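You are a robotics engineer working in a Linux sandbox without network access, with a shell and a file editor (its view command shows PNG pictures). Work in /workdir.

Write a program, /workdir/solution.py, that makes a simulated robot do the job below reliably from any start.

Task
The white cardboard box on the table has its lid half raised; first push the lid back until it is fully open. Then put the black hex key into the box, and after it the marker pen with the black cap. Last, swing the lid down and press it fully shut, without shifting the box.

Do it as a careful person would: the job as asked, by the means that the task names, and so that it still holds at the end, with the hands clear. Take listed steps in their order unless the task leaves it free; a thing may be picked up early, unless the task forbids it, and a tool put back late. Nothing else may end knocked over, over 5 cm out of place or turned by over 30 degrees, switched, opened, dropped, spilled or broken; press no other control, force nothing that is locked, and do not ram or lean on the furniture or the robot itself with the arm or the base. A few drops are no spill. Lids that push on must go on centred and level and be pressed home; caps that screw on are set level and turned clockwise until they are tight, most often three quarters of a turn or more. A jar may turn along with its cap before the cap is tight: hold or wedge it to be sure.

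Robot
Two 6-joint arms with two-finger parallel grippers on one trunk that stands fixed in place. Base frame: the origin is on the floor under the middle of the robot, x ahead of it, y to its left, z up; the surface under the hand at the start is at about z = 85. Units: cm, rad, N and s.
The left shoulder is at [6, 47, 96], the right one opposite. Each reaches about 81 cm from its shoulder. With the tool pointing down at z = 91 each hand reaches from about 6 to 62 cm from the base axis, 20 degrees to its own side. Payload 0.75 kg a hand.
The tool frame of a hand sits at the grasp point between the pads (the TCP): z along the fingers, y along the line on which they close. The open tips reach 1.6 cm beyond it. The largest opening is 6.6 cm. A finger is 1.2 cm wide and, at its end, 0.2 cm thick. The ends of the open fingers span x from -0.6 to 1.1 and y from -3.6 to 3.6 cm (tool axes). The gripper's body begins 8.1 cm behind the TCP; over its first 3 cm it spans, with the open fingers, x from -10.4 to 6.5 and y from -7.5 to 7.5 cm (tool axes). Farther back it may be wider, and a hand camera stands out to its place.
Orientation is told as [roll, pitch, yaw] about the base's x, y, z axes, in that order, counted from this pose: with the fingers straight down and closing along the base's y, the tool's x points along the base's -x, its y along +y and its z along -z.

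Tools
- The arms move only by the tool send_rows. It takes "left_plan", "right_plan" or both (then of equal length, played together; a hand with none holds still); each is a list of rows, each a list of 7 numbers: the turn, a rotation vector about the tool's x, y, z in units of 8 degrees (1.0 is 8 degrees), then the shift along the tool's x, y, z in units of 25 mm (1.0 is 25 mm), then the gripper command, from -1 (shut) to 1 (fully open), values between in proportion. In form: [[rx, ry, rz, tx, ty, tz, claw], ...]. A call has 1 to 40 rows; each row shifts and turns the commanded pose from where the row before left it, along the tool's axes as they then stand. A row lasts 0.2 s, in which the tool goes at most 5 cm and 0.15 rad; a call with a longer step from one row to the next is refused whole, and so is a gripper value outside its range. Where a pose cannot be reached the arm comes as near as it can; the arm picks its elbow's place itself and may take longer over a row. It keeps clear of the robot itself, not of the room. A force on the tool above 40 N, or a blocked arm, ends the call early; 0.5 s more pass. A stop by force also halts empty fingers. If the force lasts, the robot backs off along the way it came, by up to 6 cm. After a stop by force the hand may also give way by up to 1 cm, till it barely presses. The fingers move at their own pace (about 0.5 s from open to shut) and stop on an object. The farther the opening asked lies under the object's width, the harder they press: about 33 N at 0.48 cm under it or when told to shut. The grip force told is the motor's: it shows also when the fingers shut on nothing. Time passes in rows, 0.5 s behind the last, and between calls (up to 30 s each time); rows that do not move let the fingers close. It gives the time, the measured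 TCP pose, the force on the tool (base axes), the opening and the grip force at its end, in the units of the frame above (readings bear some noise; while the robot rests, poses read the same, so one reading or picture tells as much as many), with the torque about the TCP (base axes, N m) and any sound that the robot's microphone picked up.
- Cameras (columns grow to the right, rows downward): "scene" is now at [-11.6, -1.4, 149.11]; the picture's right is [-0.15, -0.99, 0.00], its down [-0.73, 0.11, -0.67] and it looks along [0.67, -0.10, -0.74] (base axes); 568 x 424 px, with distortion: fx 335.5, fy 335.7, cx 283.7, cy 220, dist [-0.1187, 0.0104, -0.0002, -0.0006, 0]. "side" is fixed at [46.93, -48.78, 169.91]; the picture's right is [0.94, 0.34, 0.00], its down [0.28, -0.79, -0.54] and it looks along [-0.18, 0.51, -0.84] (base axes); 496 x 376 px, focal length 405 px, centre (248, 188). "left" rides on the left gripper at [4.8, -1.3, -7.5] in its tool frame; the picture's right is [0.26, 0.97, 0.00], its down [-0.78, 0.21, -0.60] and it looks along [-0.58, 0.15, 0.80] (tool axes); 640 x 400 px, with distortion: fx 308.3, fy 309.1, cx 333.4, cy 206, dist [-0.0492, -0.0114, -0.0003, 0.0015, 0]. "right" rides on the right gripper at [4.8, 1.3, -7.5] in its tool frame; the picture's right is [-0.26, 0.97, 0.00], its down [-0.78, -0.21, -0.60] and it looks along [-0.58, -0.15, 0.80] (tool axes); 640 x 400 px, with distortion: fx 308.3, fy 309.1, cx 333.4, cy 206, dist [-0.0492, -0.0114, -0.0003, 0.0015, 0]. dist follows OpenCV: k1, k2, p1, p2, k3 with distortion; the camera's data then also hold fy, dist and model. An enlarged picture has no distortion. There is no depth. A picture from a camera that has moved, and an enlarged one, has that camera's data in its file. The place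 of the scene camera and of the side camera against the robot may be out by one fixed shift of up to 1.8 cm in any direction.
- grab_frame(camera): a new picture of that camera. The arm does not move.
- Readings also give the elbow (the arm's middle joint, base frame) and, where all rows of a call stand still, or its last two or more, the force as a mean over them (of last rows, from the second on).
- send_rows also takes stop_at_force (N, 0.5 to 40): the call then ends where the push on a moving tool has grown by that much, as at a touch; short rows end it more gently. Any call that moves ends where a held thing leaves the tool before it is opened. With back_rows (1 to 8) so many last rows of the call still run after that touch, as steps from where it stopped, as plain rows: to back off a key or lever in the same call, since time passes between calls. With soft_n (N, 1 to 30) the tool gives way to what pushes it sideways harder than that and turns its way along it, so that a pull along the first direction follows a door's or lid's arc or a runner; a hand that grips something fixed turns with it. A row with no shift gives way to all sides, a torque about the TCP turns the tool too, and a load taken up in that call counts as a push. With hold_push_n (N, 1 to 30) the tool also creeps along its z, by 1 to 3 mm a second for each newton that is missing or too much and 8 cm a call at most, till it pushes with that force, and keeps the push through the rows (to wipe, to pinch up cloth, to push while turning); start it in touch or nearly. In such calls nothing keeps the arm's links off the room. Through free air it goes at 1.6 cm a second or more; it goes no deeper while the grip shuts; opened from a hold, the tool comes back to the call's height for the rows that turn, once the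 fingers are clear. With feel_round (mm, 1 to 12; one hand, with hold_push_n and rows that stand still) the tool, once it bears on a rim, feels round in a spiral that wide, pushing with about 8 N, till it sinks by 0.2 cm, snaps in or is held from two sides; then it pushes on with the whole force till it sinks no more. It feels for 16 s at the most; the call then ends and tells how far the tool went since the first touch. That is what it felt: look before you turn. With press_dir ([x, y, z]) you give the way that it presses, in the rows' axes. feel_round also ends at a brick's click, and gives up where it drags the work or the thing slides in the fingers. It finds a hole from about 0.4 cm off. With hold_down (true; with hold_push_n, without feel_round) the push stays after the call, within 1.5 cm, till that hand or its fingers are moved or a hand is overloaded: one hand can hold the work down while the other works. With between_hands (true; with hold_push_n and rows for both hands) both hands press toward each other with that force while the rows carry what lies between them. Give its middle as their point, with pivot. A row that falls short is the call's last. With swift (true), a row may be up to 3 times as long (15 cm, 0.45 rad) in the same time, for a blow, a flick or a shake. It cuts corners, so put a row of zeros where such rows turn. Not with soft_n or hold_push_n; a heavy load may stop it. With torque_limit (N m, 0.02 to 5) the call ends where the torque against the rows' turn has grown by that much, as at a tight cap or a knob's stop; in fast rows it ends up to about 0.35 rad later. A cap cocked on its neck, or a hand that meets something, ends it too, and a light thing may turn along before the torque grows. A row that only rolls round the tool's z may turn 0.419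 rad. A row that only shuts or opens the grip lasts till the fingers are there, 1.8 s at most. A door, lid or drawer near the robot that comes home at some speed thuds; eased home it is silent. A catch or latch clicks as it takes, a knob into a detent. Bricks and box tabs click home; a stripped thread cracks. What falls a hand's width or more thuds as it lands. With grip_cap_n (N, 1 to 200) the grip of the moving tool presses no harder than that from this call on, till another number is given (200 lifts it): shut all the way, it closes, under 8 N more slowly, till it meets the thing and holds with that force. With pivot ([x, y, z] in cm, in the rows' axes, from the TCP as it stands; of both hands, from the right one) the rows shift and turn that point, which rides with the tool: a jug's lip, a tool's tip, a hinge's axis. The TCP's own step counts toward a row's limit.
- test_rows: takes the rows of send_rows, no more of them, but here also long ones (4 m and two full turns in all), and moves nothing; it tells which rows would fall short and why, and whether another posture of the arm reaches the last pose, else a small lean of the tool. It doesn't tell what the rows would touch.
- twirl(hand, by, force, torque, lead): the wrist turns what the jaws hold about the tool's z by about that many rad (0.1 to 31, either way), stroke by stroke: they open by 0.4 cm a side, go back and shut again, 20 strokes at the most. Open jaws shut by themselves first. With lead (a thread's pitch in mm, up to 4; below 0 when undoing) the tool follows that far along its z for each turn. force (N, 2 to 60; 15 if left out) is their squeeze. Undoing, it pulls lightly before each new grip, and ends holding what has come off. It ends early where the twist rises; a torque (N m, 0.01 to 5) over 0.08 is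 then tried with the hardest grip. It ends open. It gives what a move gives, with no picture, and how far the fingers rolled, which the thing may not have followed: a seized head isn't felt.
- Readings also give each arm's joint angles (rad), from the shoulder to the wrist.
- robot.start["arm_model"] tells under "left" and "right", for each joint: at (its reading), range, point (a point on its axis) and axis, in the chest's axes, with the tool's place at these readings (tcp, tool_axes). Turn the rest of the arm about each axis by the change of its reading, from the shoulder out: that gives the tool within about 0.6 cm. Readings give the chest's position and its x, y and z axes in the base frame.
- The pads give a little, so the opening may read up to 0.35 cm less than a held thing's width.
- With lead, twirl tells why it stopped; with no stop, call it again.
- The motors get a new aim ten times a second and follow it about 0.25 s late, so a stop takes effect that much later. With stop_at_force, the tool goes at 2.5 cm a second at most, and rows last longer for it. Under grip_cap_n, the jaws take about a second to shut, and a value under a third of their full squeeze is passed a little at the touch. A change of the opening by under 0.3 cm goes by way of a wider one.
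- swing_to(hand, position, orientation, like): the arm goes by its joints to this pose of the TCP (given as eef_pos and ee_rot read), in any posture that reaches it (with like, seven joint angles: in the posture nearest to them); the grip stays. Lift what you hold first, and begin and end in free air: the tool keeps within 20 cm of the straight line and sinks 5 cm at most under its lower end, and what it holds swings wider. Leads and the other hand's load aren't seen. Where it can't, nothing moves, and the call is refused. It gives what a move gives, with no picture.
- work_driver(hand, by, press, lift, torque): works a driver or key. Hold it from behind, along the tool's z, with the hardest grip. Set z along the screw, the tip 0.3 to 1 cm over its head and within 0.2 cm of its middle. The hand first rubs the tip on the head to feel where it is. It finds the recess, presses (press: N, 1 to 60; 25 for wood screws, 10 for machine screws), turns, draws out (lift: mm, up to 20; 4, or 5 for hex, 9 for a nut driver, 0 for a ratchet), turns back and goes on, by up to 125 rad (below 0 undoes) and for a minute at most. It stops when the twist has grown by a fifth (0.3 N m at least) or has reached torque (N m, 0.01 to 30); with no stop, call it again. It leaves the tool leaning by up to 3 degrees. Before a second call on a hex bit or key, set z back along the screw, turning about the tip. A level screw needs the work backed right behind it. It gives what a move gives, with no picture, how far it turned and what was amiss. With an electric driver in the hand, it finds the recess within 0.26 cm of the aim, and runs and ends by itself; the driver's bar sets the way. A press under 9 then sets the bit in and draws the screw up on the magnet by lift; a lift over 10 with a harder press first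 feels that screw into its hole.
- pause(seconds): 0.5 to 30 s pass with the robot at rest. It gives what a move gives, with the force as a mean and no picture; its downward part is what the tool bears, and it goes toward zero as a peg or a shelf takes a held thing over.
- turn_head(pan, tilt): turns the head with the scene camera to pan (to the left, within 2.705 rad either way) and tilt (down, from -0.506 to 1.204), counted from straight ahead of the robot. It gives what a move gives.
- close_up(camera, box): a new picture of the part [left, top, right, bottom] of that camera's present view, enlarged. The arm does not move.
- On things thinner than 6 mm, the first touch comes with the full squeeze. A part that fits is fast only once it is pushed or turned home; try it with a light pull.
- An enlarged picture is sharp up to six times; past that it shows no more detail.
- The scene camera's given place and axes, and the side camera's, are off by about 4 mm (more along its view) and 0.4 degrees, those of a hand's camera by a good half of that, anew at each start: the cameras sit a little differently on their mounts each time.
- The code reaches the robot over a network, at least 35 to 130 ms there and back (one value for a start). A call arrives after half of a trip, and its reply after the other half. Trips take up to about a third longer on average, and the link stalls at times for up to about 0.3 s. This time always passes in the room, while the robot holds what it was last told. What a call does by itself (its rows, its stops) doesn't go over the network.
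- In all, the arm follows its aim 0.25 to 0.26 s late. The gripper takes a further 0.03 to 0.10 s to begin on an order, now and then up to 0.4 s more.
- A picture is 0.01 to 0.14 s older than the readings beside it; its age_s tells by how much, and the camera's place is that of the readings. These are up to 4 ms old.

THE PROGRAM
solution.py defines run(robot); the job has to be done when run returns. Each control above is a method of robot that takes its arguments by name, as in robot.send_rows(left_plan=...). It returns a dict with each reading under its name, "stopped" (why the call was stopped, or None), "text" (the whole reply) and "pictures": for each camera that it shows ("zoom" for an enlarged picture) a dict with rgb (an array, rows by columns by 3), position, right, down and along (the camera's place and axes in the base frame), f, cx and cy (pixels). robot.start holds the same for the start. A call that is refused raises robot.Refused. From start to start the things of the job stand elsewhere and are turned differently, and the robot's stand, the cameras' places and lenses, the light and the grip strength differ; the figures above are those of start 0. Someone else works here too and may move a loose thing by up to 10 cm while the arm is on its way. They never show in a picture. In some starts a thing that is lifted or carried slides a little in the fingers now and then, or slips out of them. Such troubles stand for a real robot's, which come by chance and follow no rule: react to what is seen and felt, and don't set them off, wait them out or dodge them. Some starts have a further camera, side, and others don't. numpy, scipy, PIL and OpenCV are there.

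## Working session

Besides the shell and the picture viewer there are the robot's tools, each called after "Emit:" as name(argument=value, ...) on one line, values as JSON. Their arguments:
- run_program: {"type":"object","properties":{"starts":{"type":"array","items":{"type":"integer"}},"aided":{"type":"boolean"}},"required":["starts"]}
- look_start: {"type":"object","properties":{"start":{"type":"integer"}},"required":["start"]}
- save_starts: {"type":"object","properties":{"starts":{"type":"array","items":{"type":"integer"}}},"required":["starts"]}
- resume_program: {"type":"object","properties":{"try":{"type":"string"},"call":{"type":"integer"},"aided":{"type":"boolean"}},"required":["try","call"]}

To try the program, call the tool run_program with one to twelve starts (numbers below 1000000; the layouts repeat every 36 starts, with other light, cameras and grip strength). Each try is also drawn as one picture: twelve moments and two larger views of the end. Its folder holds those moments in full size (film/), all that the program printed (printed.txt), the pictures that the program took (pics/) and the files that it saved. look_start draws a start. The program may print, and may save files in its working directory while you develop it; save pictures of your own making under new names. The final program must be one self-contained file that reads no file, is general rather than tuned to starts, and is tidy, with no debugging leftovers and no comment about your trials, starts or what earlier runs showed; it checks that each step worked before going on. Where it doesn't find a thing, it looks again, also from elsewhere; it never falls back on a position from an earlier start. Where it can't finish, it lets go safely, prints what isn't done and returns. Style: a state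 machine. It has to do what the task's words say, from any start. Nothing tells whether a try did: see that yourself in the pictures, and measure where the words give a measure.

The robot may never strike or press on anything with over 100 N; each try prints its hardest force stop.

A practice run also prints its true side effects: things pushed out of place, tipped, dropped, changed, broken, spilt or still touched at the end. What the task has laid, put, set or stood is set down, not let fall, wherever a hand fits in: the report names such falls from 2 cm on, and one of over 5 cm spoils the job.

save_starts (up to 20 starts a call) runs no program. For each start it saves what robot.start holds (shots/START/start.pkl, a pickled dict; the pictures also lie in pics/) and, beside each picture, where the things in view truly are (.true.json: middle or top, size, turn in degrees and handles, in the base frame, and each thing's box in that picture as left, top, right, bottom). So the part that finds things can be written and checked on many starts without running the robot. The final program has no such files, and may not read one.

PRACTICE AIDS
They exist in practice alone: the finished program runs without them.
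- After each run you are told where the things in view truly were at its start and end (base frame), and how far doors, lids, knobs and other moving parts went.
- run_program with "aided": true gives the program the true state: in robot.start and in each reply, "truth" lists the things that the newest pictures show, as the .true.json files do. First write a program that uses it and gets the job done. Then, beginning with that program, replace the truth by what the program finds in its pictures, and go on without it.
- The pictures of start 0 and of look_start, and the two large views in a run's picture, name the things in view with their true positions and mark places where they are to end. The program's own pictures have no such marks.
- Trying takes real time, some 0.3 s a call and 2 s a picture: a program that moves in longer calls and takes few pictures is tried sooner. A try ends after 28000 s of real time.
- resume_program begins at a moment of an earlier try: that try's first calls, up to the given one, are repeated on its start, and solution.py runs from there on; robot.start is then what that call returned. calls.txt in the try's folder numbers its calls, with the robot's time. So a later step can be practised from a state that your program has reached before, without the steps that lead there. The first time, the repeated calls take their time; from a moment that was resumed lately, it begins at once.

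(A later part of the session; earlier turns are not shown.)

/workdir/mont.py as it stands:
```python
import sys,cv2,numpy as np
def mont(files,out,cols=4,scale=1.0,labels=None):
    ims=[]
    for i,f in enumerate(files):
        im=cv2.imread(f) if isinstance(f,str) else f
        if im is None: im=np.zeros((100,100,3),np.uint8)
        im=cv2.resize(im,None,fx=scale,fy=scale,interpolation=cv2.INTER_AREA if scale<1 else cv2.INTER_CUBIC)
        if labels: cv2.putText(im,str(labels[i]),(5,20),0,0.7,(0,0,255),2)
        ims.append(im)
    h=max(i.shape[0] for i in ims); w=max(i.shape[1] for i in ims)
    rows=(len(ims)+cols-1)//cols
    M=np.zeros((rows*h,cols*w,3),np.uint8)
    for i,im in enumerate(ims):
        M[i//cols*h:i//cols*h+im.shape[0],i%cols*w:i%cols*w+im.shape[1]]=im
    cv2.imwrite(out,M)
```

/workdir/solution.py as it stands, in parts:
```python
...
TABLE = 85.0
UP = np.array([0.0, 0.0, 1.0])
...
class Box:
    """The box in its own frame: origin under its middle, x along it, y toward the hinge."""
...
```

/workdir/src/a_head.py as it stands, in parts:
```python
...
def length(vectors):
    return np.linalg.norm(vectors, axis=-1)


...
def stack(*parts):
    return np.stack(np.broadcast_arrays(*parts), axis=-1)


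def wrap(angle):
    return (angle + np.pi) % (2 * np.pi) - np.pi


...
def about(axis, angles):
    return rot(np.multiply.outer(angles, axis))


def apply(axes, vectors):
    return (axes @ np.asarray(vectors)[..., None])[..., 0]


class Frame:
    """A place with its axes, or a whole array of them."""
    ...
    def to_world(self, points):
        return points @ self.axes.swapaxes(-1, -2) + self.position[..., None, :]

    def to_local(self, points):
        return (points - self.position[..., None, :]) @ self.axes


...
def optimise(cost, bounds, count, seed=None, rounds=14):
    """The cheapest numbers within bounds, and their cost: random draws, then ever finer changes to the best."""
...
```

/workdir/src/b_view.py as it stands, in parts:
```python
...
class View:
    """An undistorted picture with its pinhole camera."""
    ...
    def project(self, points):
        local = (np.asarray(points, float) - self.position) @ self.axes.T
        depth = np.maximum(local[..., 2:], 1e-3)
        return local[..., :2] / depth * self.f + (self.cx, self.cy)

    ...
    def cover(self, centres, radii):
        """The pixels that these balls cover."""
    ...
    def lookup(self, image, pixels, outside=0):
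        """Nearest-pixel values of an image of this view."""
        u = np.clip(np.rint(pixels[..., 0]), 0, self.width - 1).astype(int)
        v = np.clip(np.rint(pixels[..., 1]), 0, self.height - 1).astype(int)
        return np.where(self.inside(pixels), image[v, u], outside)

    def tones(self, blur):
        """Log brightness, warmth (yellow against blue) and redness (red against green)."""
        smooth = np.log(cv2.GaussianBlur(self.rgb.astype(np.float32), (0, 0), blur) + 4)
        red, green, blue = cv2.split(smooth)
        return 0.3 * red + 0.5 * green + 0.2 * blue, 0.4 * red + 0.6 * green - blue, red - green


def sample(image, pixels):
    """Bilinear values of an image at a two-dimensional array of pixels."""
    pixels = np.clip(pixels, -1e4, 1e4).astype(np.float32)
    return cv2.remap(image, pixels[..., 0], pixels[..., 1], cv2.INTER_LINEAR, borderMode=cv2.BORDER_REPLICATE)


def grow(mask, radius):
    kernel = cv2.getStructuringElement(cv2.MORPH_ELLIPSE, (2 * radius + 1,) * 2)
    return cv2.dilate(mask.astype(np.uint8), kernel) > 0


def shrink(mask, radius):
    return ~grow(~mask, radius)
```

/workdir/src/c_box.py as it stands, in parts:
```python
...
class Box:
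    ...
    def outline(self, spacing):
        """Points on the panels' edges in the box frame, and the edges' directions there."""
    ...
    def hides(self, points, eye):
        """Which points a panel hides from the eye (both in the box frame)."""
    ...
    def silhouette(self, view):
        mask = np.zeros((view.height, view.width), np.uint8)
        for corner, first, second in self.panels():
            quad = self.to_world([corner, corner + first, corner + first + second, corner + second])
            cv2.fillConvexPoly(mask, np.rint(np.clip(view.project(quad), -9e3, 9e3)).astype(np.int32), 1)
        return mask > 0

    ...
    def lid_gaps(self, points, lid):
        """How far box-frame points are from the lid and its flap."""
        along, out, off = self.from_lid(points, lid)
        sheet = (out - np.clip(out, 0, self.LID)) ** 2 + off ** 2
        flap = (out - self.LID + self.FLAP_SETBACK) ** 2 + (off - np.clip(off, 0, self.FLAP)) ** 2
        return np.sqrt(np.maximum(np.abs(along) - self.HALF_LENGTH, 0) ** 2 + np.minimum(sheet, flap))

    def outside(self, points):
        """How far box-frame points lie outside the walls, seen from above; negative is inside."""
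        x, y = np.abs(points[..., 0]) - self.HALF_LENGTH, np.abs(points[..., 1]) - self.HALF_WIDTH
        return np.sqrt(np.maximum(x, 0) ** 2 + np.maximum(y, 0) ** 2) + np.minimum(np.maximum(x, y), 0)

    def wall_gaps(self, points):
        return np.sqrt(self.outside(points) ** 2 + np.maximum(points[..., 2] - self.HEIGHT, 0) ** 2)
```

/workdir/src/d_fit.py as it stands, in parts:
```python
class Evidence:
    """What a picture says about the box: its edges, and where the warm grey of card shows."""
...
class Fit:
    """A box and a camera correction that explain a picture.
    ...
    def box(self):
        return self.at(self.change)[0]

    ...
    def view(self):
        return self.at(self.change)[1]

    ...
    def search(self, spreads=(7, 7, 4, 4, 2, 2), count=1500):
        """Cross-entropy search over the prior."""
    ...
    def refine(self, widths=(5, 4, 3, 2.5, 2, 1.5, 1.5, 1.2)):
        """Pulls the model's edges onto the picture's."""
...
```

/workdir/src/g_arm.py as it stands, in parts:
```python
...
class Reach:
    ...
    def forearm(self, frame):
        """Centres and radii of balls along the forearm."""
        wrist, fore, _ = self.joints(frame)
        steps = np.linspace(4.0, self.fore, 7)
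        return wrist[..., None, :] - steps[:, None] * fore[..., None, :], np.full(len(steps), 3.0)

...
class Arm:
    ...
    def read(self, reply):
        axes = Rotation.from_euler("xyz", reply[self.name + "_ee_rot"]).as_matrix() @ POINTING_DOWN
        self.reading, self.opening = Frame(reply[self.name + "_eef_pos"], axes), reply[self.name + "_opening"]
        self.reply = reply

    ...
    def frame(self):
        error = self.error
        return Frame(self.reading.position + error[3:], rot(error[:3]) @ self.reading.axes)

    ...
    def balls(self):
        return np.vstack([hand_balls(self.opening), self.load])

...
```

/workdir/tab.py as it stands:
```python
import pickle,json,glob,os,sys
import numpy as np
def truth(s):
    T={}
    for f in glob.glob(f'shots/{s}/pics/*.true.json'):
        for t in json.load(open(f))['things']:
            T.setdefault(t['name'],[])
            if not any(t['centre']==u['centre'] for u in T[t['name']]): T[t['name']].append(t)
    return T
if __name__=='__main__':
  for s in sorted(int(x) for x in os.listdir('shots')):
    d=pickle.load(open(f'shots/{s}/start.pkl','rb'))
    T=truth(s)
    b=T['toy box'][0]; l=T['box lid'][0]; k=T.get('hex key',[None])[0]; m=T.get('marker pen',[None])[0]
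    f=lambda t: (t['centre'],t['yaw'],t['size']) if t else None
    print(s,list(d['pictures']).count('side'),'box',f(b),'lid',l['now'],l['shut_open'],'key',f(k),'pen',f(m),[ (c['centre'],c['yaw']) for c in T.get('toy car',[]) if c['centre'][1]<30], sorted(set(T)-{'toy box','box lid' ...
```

View /workdir/v/a.png

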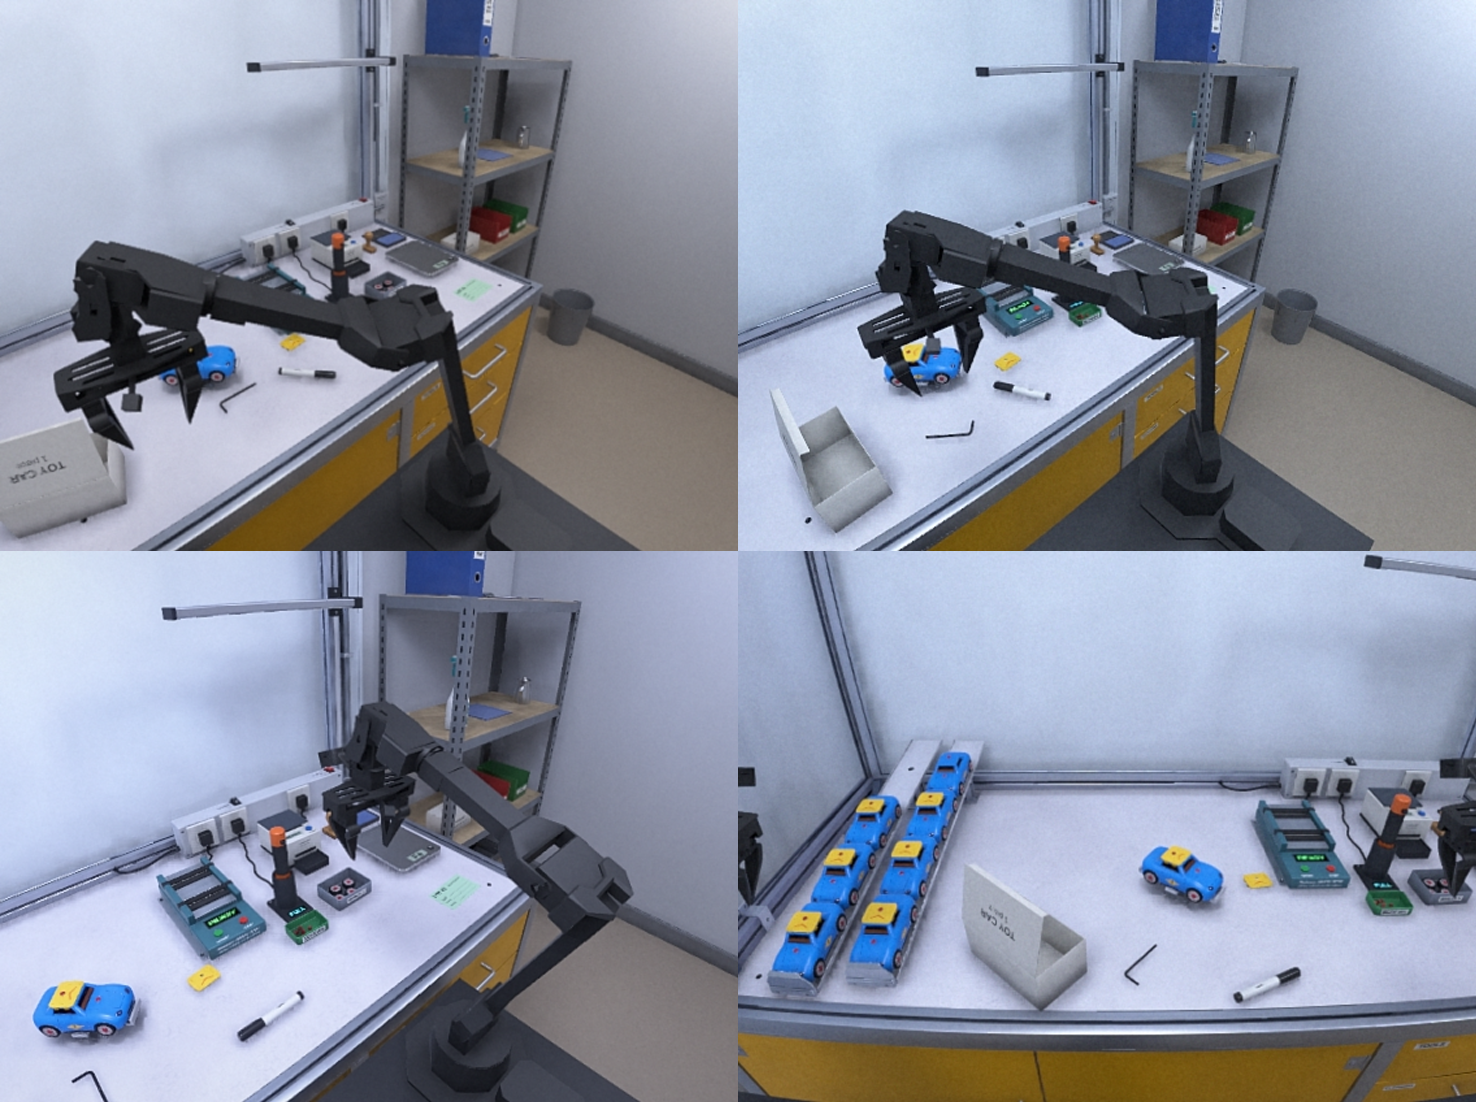

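```bash
cd /workdir && cat > dev.py <<'E'
import json,cv2,numpy as np,glob,pickle,time,os,sys
for _f in sorted(glob.glob('/workdir/src/*.py')): exec(compile(open(_f).read(),_f,'exec'))
from mont import *
from tab import truth
np.set_printoptions(precision=2,suppress=True,linewidth=180)
def load(f):
    p=json.load(open(f.replace('.png','.json'))); p['rgb']=cv2.imread(f)[...,::-1]; return p
def start(s): return pickle.load(open(f'/workdir/shots/{s}/start.pkl','rb'))
def true_box(s):
    T=truth(s if os.path.exists(f'shots/{s}') else s%36); b=T['toy box'][0]
    return Box(*b['centre'][:2],np.radians(b['yaw']),np.radians(74.9))
def draw(v,b,k=1,crop=False):
    im=cv2.resize(v.rgb[...,::-1],None,fx=k,fy=k,interpolation=cv2.INTER_CUBIC)
    P,D=b.outline(0.7); h=b.hides(P,b.to_local(v.position)); px=v.project(b.to_world(P[~h]))*k+(k-1)/2
    for p in px: cv2.circle(im,tuple(np.rint(np.clip(p,-9e3,9e3)).astype(int)),1,(0,0,255),-1)
    if crop:
        c=px.mean(0).astype(int); im=im[max(0,c[1]-crop):c[1]+crop,max(0,c[0]-crop):c[0]+crop]
    return im
class Fake:
    def __init__(self,s): self.start=start(s)
E
cat > t1.py <<'E'
from dev import *
out=[]
for f,lab in [(f'runs/004_start{s}/pics/002_scene.png',s) for s in (8,19,35)]+[(f'shots/{s}/pics/000_left.png',s) for s in (8,11,12,15,17,19,33,34)]:
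    v=View(load(f)); k=7
    y,x=np.meshgrid(np.arange(90,35,-1/k),np.arange(60,5,-1/k))
    im=sample(v.rgb,v.project(stack(x,y,87.)))[...,::-1].copy()
    for X in range(10,60,10): cv2.line(im,(0,(60-X)*k),(8,(60-X)*k),(0,0,255),2); cv2.putText(im,str(X),(10,(60-X)*k+4),0,.4,(0,0,255))
    for Y in range(40,90,10): cv2.line(im,((90-Y)*k,im.shape[0]-8),((90-Y)*k,im.shape[0]),(0,0,255),2); cv2.putText(im,str(Y),((90-Y)*k-8,im.shape[0]-12),0,.4,(0,0,255))
    p=start(lab)['left_eef_pos']; cv2.circle(im,(int((90-p[1])*k),int((60-p[0])*k)),4,(0,255,0),-1)
    cv2.putText(im,str(lab),(100,20),0,.7,(0,0,255),2); out.append(im)
mont(out,'v/a.png',4,1)
E
python t1.py
```

```text
(no output)
```

View /workdir/v/a.png

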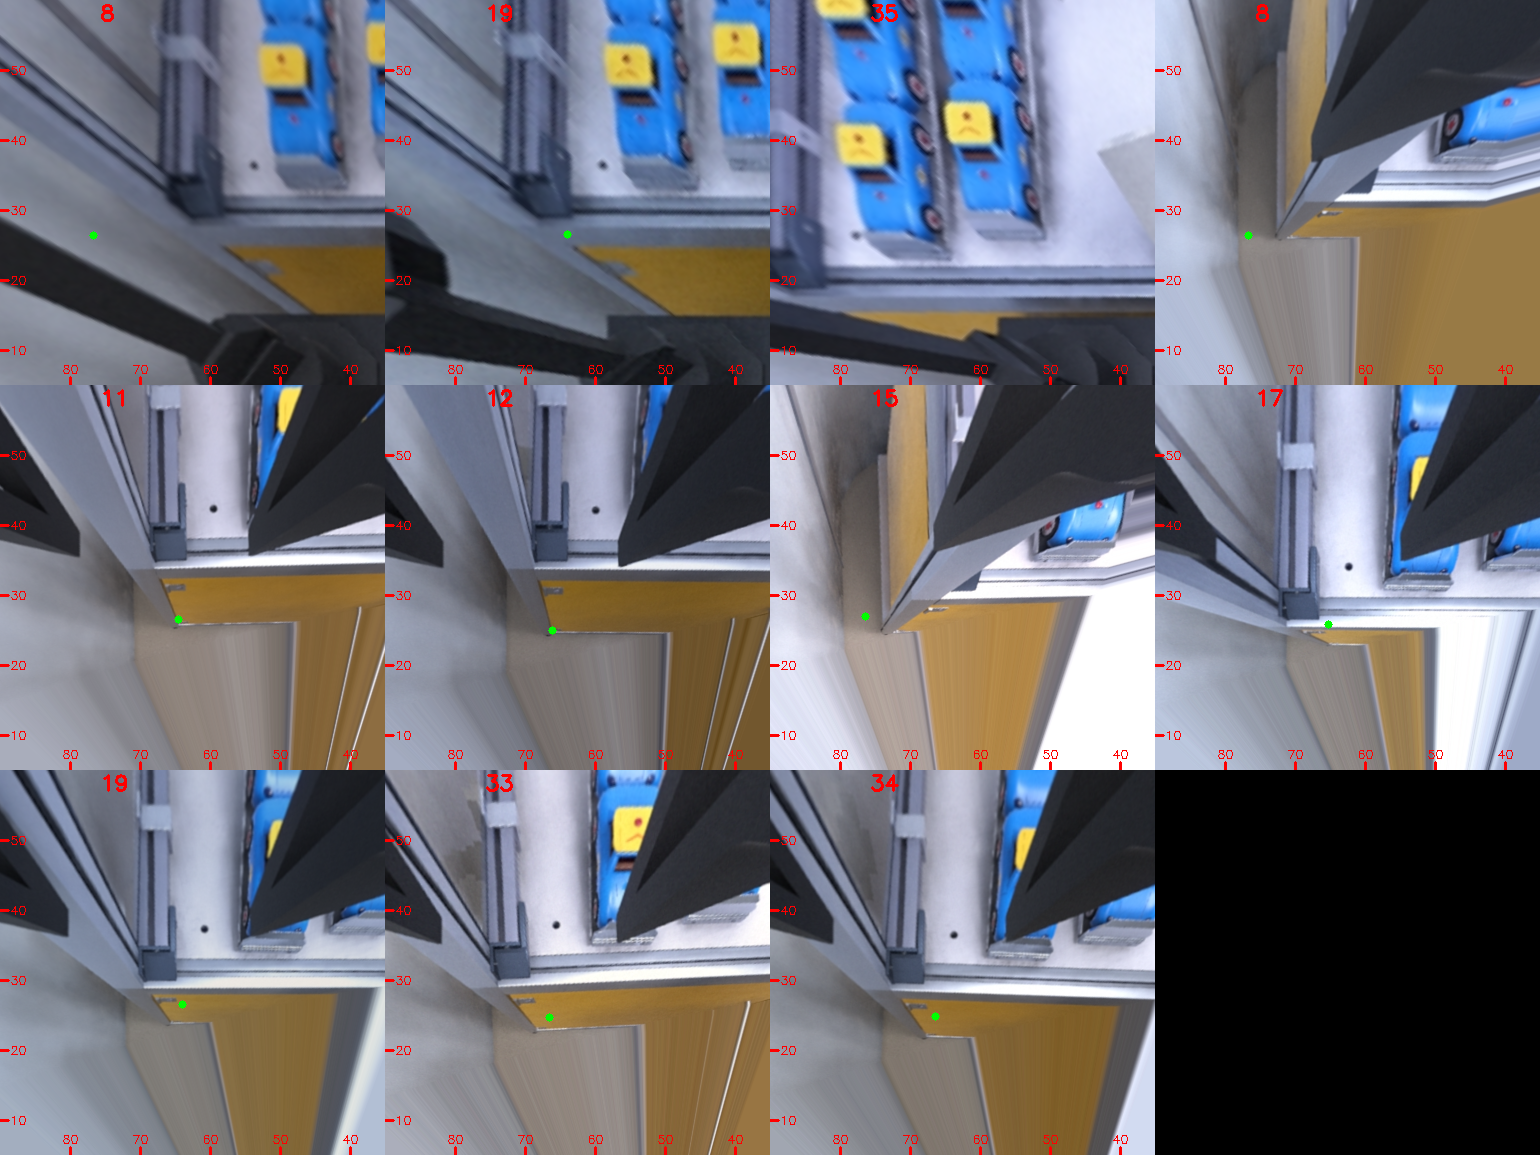

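```bash
cd /workdir && cat > src/e_things.py <<'E'
# ---------------------------------------------------------------- the key and the pen

def strokes_of(lines, count):
    """Evenly spaced points on lines given as (x, y) to (x, y), in the plane z = 0."""
    ends = np.array(lines, float)
    return np.pad(np.linspace(ends[:, :2], ends[:, 2:], count, axis=1), ((0, 0), (0, 0), (0, 1)))


class Kind:
    """The shape and looks of a long thing. Its frame: x along the part that is gripped, z up as it lies."""

    def __init__(self, name, radius, core, black, blank, grip_range, most_roll, sides):
        self.name, self.radius, self.grip_range, self.most_roll, self.sides = name, radius, grip_range, most_roll, sides
        self.core = strokes_of(core, 6).reshape(-1, 3)
        self.black, self.blank = strokes_of(black, 6), strokes_of(blank, 6)


KEY = Kind("hex key", 0.25,
           core=[(-4.5, 0, -0.5, 0), (0.5, 0, 4.5, 0), (4.5, 0.6, 4.5, 3.1)],
           black=[(-4.5, 0, -2, 0), (-1.5, 0, 1, 0), (1.5, 0, 4, 0), (4.5, 0.8, 4.5, 3.1)],
           blank=[(-4.5, -0.7, 0, -0.7), (0.5, -0.7, 4.5, -0.7), (-4.5, 0.7, -1, 0.7), (-0.5, 0.7, 3.2, 0.7),
                  (-5.2, 0, -6.2, 0), (5.2, 0, 5.2, 3.2), (3.8, 1.1, 3.8, 3.2), (4.5, 3.9, 4.5, 4.9)],
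           grip_range=(-3.0, 2.3), most_roll=0.22, sides=(1, -1))
PEN = Kind("marker pen", 0.9,
           core=[(-5.85, 0, -0.5, 0), (0.5, 0, 5.85, 0)],
           black=[(2.3, 0.6, 6.4, 0.6), (2.3, -0.6, 6.4, -0.6), (2.3, 0, 6.4, 0), (-6.35, -0.45, -6.35, 0.45)],
           blank=[(-5.5, 0.3, 1.5, 0.3), (-5.5, -0.3, 1.5, -0.3), (1.4, -0.5, 1.4, 0.5), (2.3, 1.7, 6.5, 1.7),
                  (2.3, -1.7, 6.5, -1.7), (8.9, -1, 8.9, 1), (-8.9, -1, -8.9, 1), (-7.5, 1.7, -5, 1.7),
                  (-7.5, -1.7, -5, -1.7)],
           grip_range=(-3.0, 0.9), most_roll=0.6, sides=(1,))


class Thing:
    """A key or pen where it lies; side tells which way up."""

    def __init__(self, kind, x, y, yaw, side):
        self.kind, self.yaw, self.side = kind, yaw, side
        self.frame = Frame((x, y, TABLE + kind.radius), about(UP, yaw))
        self.core = kind.core * (1, side, 1)
        self.points = self.frame.to_world(self.core)


class Shades:
    """A picture laid flat at some height over a patch of the table: how black and how blank each place is."""

    PER_CM = 8

    def __init__(self, view, hidden, box, height, middle, half):
        self.low = middle[:2] - half
        steps = np.arange(0, 2 * half, 1 / self.PER_CM)
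        places = stack(self.low[0] + steps[:, None], self.low[1] + steps, height)
        pixels = view.project(places)
        behind = box.hides(box.to_local(places[2::4, 2::4]), box.to_local(view.position))
        behind = cv2.resize(behind.astype(np.uint8), pixels.shape[:2], interpolation=cv2.INTER_NEAREST)
        self.known = view.lookup(view.valid & ~hidden, pixels, False) & ~grow(behind, 2)
        rgb = cv2.GaussianBlur(sample(view.rgb, pixels).astype(np.float32), (0, 0), 0.8)
        rgb /= 1 + np.percentile(rgb[self.known][::7] if self.known.any() else rgb[0], 75, axis=0).astype(np.float32)
        most, least = rgb.max(axis=2), rgb.min(axis=2)
        ground = cv2.morphologyEx(cv2.blur(most, (5, 5)), cv2.MORPH_CLOSE, np.ones((3 * self.PER_CM + 1,) * 2))
        ground = np.clip(ground, 0.4, 1.0)
        self.black = np.clip((0.9 - most / ground) / 0.55, 0, 1)
        self.blank = np.clip((least / ground - 0.35) / 0.5, 0, 1)

    def _read(self, image, points):
        """For each stroke of points: its mean where it can be seen, and how much of it can."""
        cells = np.rint((points - self.low) * self.PER_CM).astype(int).clip(0, len(image) - 1)
        seen = self.known[cells[..., 0], cells[..., 1]]
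        total = (image[cells[..., 0], cells[..., 1]] * seen).sum(axis=-1)
        return np.where(seen.sum(axis=-1) > 1, total / np.maximum(seen.sum(axis=-1), 1), 0.8), seen.mean(axis=-1)

    def match(self, kind, side, guesses):
        """How well guesses of (x, y, yaw, scale) fit, from 0 to 1."""
        x, y, yaw, scale = guesses.T[..., None, None]
        c, s = scale * np.cos(yaw), scale * np.sin(yaw)
        (black, seen), (blank, seen_around) = (
            self._read(image, stack(x + c * p[..., 0] - s * side * p[..., 1], y + s * p[..., 0] + c * side * p[..., 1]))
            for image, p in ((self.black, kind.black), (self.blank, kind.blank)))
        black = (black.mean(axis=1) + black.min(axis=1)) / 2
        blank = (blank.mean(axis=1) + np.sort(blank, axis=1)[:, 1]) / 2
        unseen = np.maximum(0.8 - seen.mean(axis=1), 0) + np.maximum(0.5 - seen.min(axis=1), 0)
        unseen += np.maximum(0.6 - seen_around.mean(axis=1), 0)
        return (black + blank) / 4 + np.minimum(black, blank) / 2 - 1.5 * unseen

    def guesses(self, kind, side):
        """Poses that put the thing's first black stroke on a black place with bare surroundings."""
        bare = cv2.blur(np.where(self.known, self.blank, 0.7).astype(np.float32), (5 * self.PER_CM,) * 2)
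        likely = self.known & (self.black > 0.4) & (bare > 0.45)
        places = self.low + 2 * np.argwhere(likely[::2, ::2]) / self.PER_CM
        places = places[::1 + len(places) // 2500]
        yaws = np.radians(np.arange(0, 360, 4))
        middles = places[:, None] - apply(about(UP, yaws), kind.black[0].mean(axis=0) * (1, side, 1))[:, :2]
        return stack(middles[..., 0], middles[..., 1], yaws, 1.0).reshape(-1, 4)


def find_thing(kind, view, box, middle, half, hidden=False):
    """The thing, if the picture shows it lying within this far of a place on the table or in the box."""
    shades = Shades(view, np.asarray(hidden), box, TABLE + kind.radius, middle, half)
    best, found = 0.62, None
    for side in kind.sides:
        guesses = shades.guesses(kind, side)
        if len(guesses) == 0:
            continue
        fits = np.concatenate([shades.match(kind, side, part) for part in np.array_split(guesses, 1 + len(guesses) // 9000)])
        guess, room = guesses[fits.argmax()], np.array([0.7, 0.7, 0.1, 0.1])
        (x, y, yaw, _), cost = optimise(lambda pool: -shades.match(kind, side, pool), np.c_[guess - room, guess + room],
                                        800, guess)
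        if -cost > best:
            best, found = -cost, Thing(kind, x, y, yaw, side)
    if found is None:
        return None
    # The markings lie on the side that faces the camera, so they seem shifted along the thing.
    sight = found.frame.to_local(view.position[None])[0]
    x, y, _ = found.frame.position + found.frame.axes[:, 0] * 0.8 * kind.radius * sight[0] / length(sight[1:])
    found = Thing(kind, x, y, found.yaw, found.side)
    found.score = best
    return found
E
cat > src/f_bench.py <<'E'
# ---------------------------------------------------------------- the rest of the table

def bare_table(view, box):
    """The pixels that show empty table: the smooth, evenly coloured stretch that the box stands on."""
    light, warm, redness = view.tones(1.3)
    slope = np.hypot(*(cv2.Sobel(light, cv2.CV_32F, *order, scale=0.125) for order in ((1, 0), (0, 1))))
    card = box.silhouette(view)
    smooth = (slope < 0.025) & view.valid & ~card
    around = smooth & grow(card, 40) & ~grow(card, 8)
    around &= light >= np.percentile(light[around], 40)
    usual = [np.median(tone[around]) for tone in (light, warm, redness)]
    plain = smooth & (light > usual[0] - 0.6) & (np.abs(warm - usual[1]) < 0.13) & (np.abs(redness - usual[2]) < 0.09)
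    plain = shrink(grow(plain, 1), 1) & (slope < 0.04)
    labels, _ = ndimage.label(shrink(plain, 6))
    touching = np.bincount(labels[around], minlength=labels.max() + 1)
    touching[0] = 0
    return grow((touching > 0.1 * touching.max())[labels], 9) & plain


class Bench:
    """The table as one look shows it: the box, the things, the bare places and the room that clutter may fill."""

    CORNER, CELLS = np.array([0.0, -85.0, TABLE]), (100, 170, 30)
    TALLEST, RAIL = 13, 2

    def __init__(self, view, box, things):
        self.view, self.box, self.things = view, box, things
        cells = self.CORNER + np.moveaxis(np.indices(self.CELLS), 0, -1)
        self.places = cells[:, :, 0]
        pixels = view.project(cells[:, :, :self.TALLEST + 1])
        bare, card = bare_table(view, box), box.silhouette(view)
        for thing in things.values():
            bare |= view.cover(thing.points, np.full(len(thing.points), thing.kind.radius + 1.3)) & ~card
        self.bare = view.lookup(bare, pixels[:, :, 0], False)
        self.behind_box = view.lookup(card, pixels[:, :, 0], False)
        # Clutter stands on the table, so it can only fill columns that look cluttered all the way down.
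        clutter = grow(shrink(~bare & ~grow(card, 7), 2), 2)
        self.filled = np.zeros(self.CELLS, bool)
        self.filled[:, :, :self.TALLEST + 1] = np.logical_and.accumulate(view.lookup(clutter, pixels, True), axis=2)
        self.front = int(np.median(self.bare.argmax(axis=0)[self.bare.any(axis=0)]))
        self.filled[:self.front + 2, :, self.RAIL + 1:] = False
        self._fields = {}

    def _cells(self, points):
        return tuple(np.moveaxis(np.rint(points - self.CORNER).astype(int).clip(0, np.array(self.CELLS) - 1), -1, 0))

    def _field(self, without):
        """Distances from clutter in space, and from the edge of the bare table, with one thing left out."""
        if without not in self._fields:
            filled = self.filled.copy()
            for kind, thing in self.things.items():
                if kind is not without and not self.in_box(thing):
                    filled[self._cells(thing.points)] = True
                    filled[self._cells(thing.points + kind.radius * UP)] = True
            self._fields[without] = (ndimage.distance_transform_edt(~filled) - 0.5,
                                     ndimage.distance_transform_edt(self.bare & ~filled.any(axis=2)) - 0.5)
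        return self._fields[without]

    def in_box(self, thing):
        return self.box.outside(self.box.to_local(thing.points)).max() < 0.5

    def clutter_gaps(self, points, without=None):
        above = np.maximum(points[..., 2] - TABLE - self.CELLS[2], 0)
        return self._field(without)[0][self._cells(points)] + above

    def bare_around(self, points, without):
        """How far the table is bare round these points."""
        return self._field(without)[1][self._cells(points)[:2]]

    def gaps(self, arm, frames, balls, lid, without=None):
        """For balls that ride on the tool, and then the forearm's: their gaps to the lid, and to walls and clutter."""
        centres, radii = arm.reach.forearm(frames)
        centres, radii = np.concatenate([frames.to_world(balls[:, :3]), centres], axis=-2), np.r_[balls[:, 3], radii]
        local = self.box.to_local(centres).astype(np.float32)
        rest = np.minimum(self.box.wall_gaps(local), self.clutter_gaps(centres, without))
        return self.box.lid_gaps(local, np.float32(lid)) - radii, rest - radii

    def room(self, arm, frames, balls, lid=None, without=None):
        """The least gap between the arm and anything on the table."""
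        return np.minimum(*self.gaps(arm, frames, balls, self.box.lid if lid is None else lid, without)).min(axis=-1)


def height_of(frames, balls):
    """How far the lowest of these balls is above the table."""
    return (frames.axes[..., 2, :] @ balls[:, :3].T - balls[:, 3]).min(axis=-1) + frames.position[..., 2] - TABLE
E
cat > t2.py <<'E'
from dev import *
out=[];labs=[]
def scene_box(v,s):
    f=Fit(Evidence(v),true_box(s),[1.5,1.5,.05,.05,.003,.003,.003,0,0,.3]).search((3,2,1),400).refine((3,2,1.5,1.2,1,1)); return f
for s in range(40):
    v=View(start(s)['pictures']['scene']); T=truth(s); f=scene_box(v,s); box=f.box; off=box.origin-true_box(s).origin
    line=f'{s} '; things={}
    for kind in (KEY,PEN):
        t0=time.time(); t=find_thing(kind,v,box,np.array([45.,-10]),55); tt=T[kind.name][0]
        if t is None: line+=f'{kind.name} NONE | '; continue
        things[kind]=t
        c=t.frame.to_world(np.array([[0,1.55*t.side*(kind is KEY),0]]))[0]
        line+=f'{t.score:.2f} {(c-off-tt["centre"])[:2]} {np.degrees(wrap(t.yaw-np.radians(tt["yaw"]))):.0f} {time.time()-t0:.1f}s | '
    print(line)
    b=Bench(v,box,things)
    im=v.rgb[...,::-1].copy(); m=bare_table(v,box); im[m,0]=im[m,0]*.6
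    out.append(im[100:400]); labs.append(s)
mont(out[:36],'v/a.png',6,.55,labs)
E
python t2.py
```

```text
0 0.91 [-0.31 -0.09] 0 1.4s | 0.96 [-0.38  0.07] -0 0.8s | 
1 0.90 [-0.11 -0.11] 0 1.4s | 0.95 [-0.01 -0.01] 0 0.8s | 
2 0.77 [-0.98  0.17] 0 1.5s | 0.92 [-0.87  0.55] -1 0.9s | 
3 0.88 [-0.21  0.14] 0 1.4s | 0.85 [-0.22 -0.11] -0 0.8s | 
4 0.78 [-0.24 -0.3 ] -0 1.4s | 0.81 [ 0.26 -0.26] 1 0.8s | 
5 0.92 [ 0.03 -0.08] 1 1.3s | 0.82 [-0.66  1.13] 20 0.8s | 
6 0.65 [ 0.5  -9.11] -152 1.3s | 0.95 [-0.82  0.45] -1 1.0s | 
7 0.81 [-0.54  0.11] -0 1.3s | 0.94 [-0.74  0.07] -0 0.8s | 
8 0.78 [-0.38  0.24] -1 1.5s | 0.90 [-0.36  0.16] 0 0.9s | 
9 0.89 [-0.64 -0.23] -0 1.3s | 0.91 [-0.91  0.14] -2 0.8s | 
10 0.78 [-0.17  0.04] -0 1.1s | 0.95 [-0.17 -0.19] -1 0.8s | 
11 0.97 [-0.79  0.12] 0 1.2s | 0.98 [-0.85  0.03] -1 0.7s | 
12 0.81 [-0.54  0.27] 1 1.3s | 0.88 [-0.58  0.64] -2 0.8s | 
13 0.81 [ 0.05 -0.41] -1 1.3s | 0.82 [-4.96  7.8 ] -176 0.8s | 
14 0.88 [-0.09 -0.13] -0 1.4s | 0.96 [ 0.05 -0.33] -1 0.9s | 
15 0.95 [-0.76  0.02] -2 1.3s | 0.93 [-1.15  0.49] 1 0.7s | 
16 0.84 [-0.43  0.1 ] 0 1.3s | 0.79 [-9.2   1.54] 169 0.8s | 
17 0.71 [-0.4   0.16] 0 1.4s | 0.85 [-0.67  0.27] -1 0.8s | 
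18 0.95 [-0.4  -0.18] -0 1.4s | 0.90 [-0.41 -0.01] 2 0.8s | 
19 0.84 [-0.4  -0.15] -1 1.3s | 0.98 [-0.73  0.11] -3 0.8s | 
20 0.79 [-0.3   0.03] -0 1.3s | 0.82 [0.05 0.51] 9 0.8s | 
21 0.82 [ 0.1  -0.36] 1 1.2s | 0.74 [-0.02 -0.32] -0 0.8s | 
22 0.81 [-0.52  0.22] 0 1.2s | 0.93 [-0.96  0.43] 0 0.7s | 
23 0.76 [-0.22 -0.09] 0 1.3s | 0.86 [-0.03 -0.22] -2 0.7s | 
24 0.96 [ 0.45 -0.41] -0 1.4s | 0.98 [ 0.28 -0.49] 2 0.8s | 
25 0.83 [ 0.61 -0.46] 1 1.0s | 0.75 [ 0.72 -0.35] 1 0.6s | 
26 0.91 [-0.31 -0.14] 0 1.2s | 0.96 [-0.52 -0.26] -1 0.7s | 
27 0.93 [-0.35  0.17] -1 1.1s | 0.99 [-0.32 -0.02] 1 0.7s | 
28 0.93 [-0.42  0.14] 0 1.4s | 0.85 [-0.65  0.42] 0 0.8s | 
29 0.76 [-0.54  0.14] 1 1.3s | 0.97 [-0.39  0.18] 1 0.8s | 
30 0.79 [-0.6   0.06] 0 1.2s | 0.87 [-0.89  0.09] -2 0.7s | 
31 0.88 [ 0.16 -0.08] -0 1.3s | 0.95 [ 0.29 -0.26] 0 0.7s | 
32 0.93 [-0.57 -0.04] -0 1.2s | 0.95 [-0.51 -0.06] -1 0.7s | 
33 0.96 [-0.48  0.09] 1 1.2s | 0.92 [-1.08  0.18] -1 0.7s | 
34 0.86 [-0.48 -0.44] 0 1.2s | 0.86 [-0.36 -0.25] -1 0.7s | 
35 0.80 [ 0.44 -0.06] 1 1.1s | 0.96 [ 0.17 -0.46] 0 0.7s | 
36 0.84 [-0.05 -0.37] 1 1.1s | 0.95 [-0.11 -0.1 ] -0 0.7s | 
37 0.80 [-0.47 -0.32] -1 1.1s | 0.91 [-0.33 -0.1 ] -1 0.7s | 
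38 0.95 [-0.44 -0.32] 0 1.2s | 0.97 [-0.2  -0.09] 0 0.7s | 
39 0.90 [0.14 0.02] 1 1.2s | 0.95 [ 0.21 -0.26] -0 0.7s | 
```

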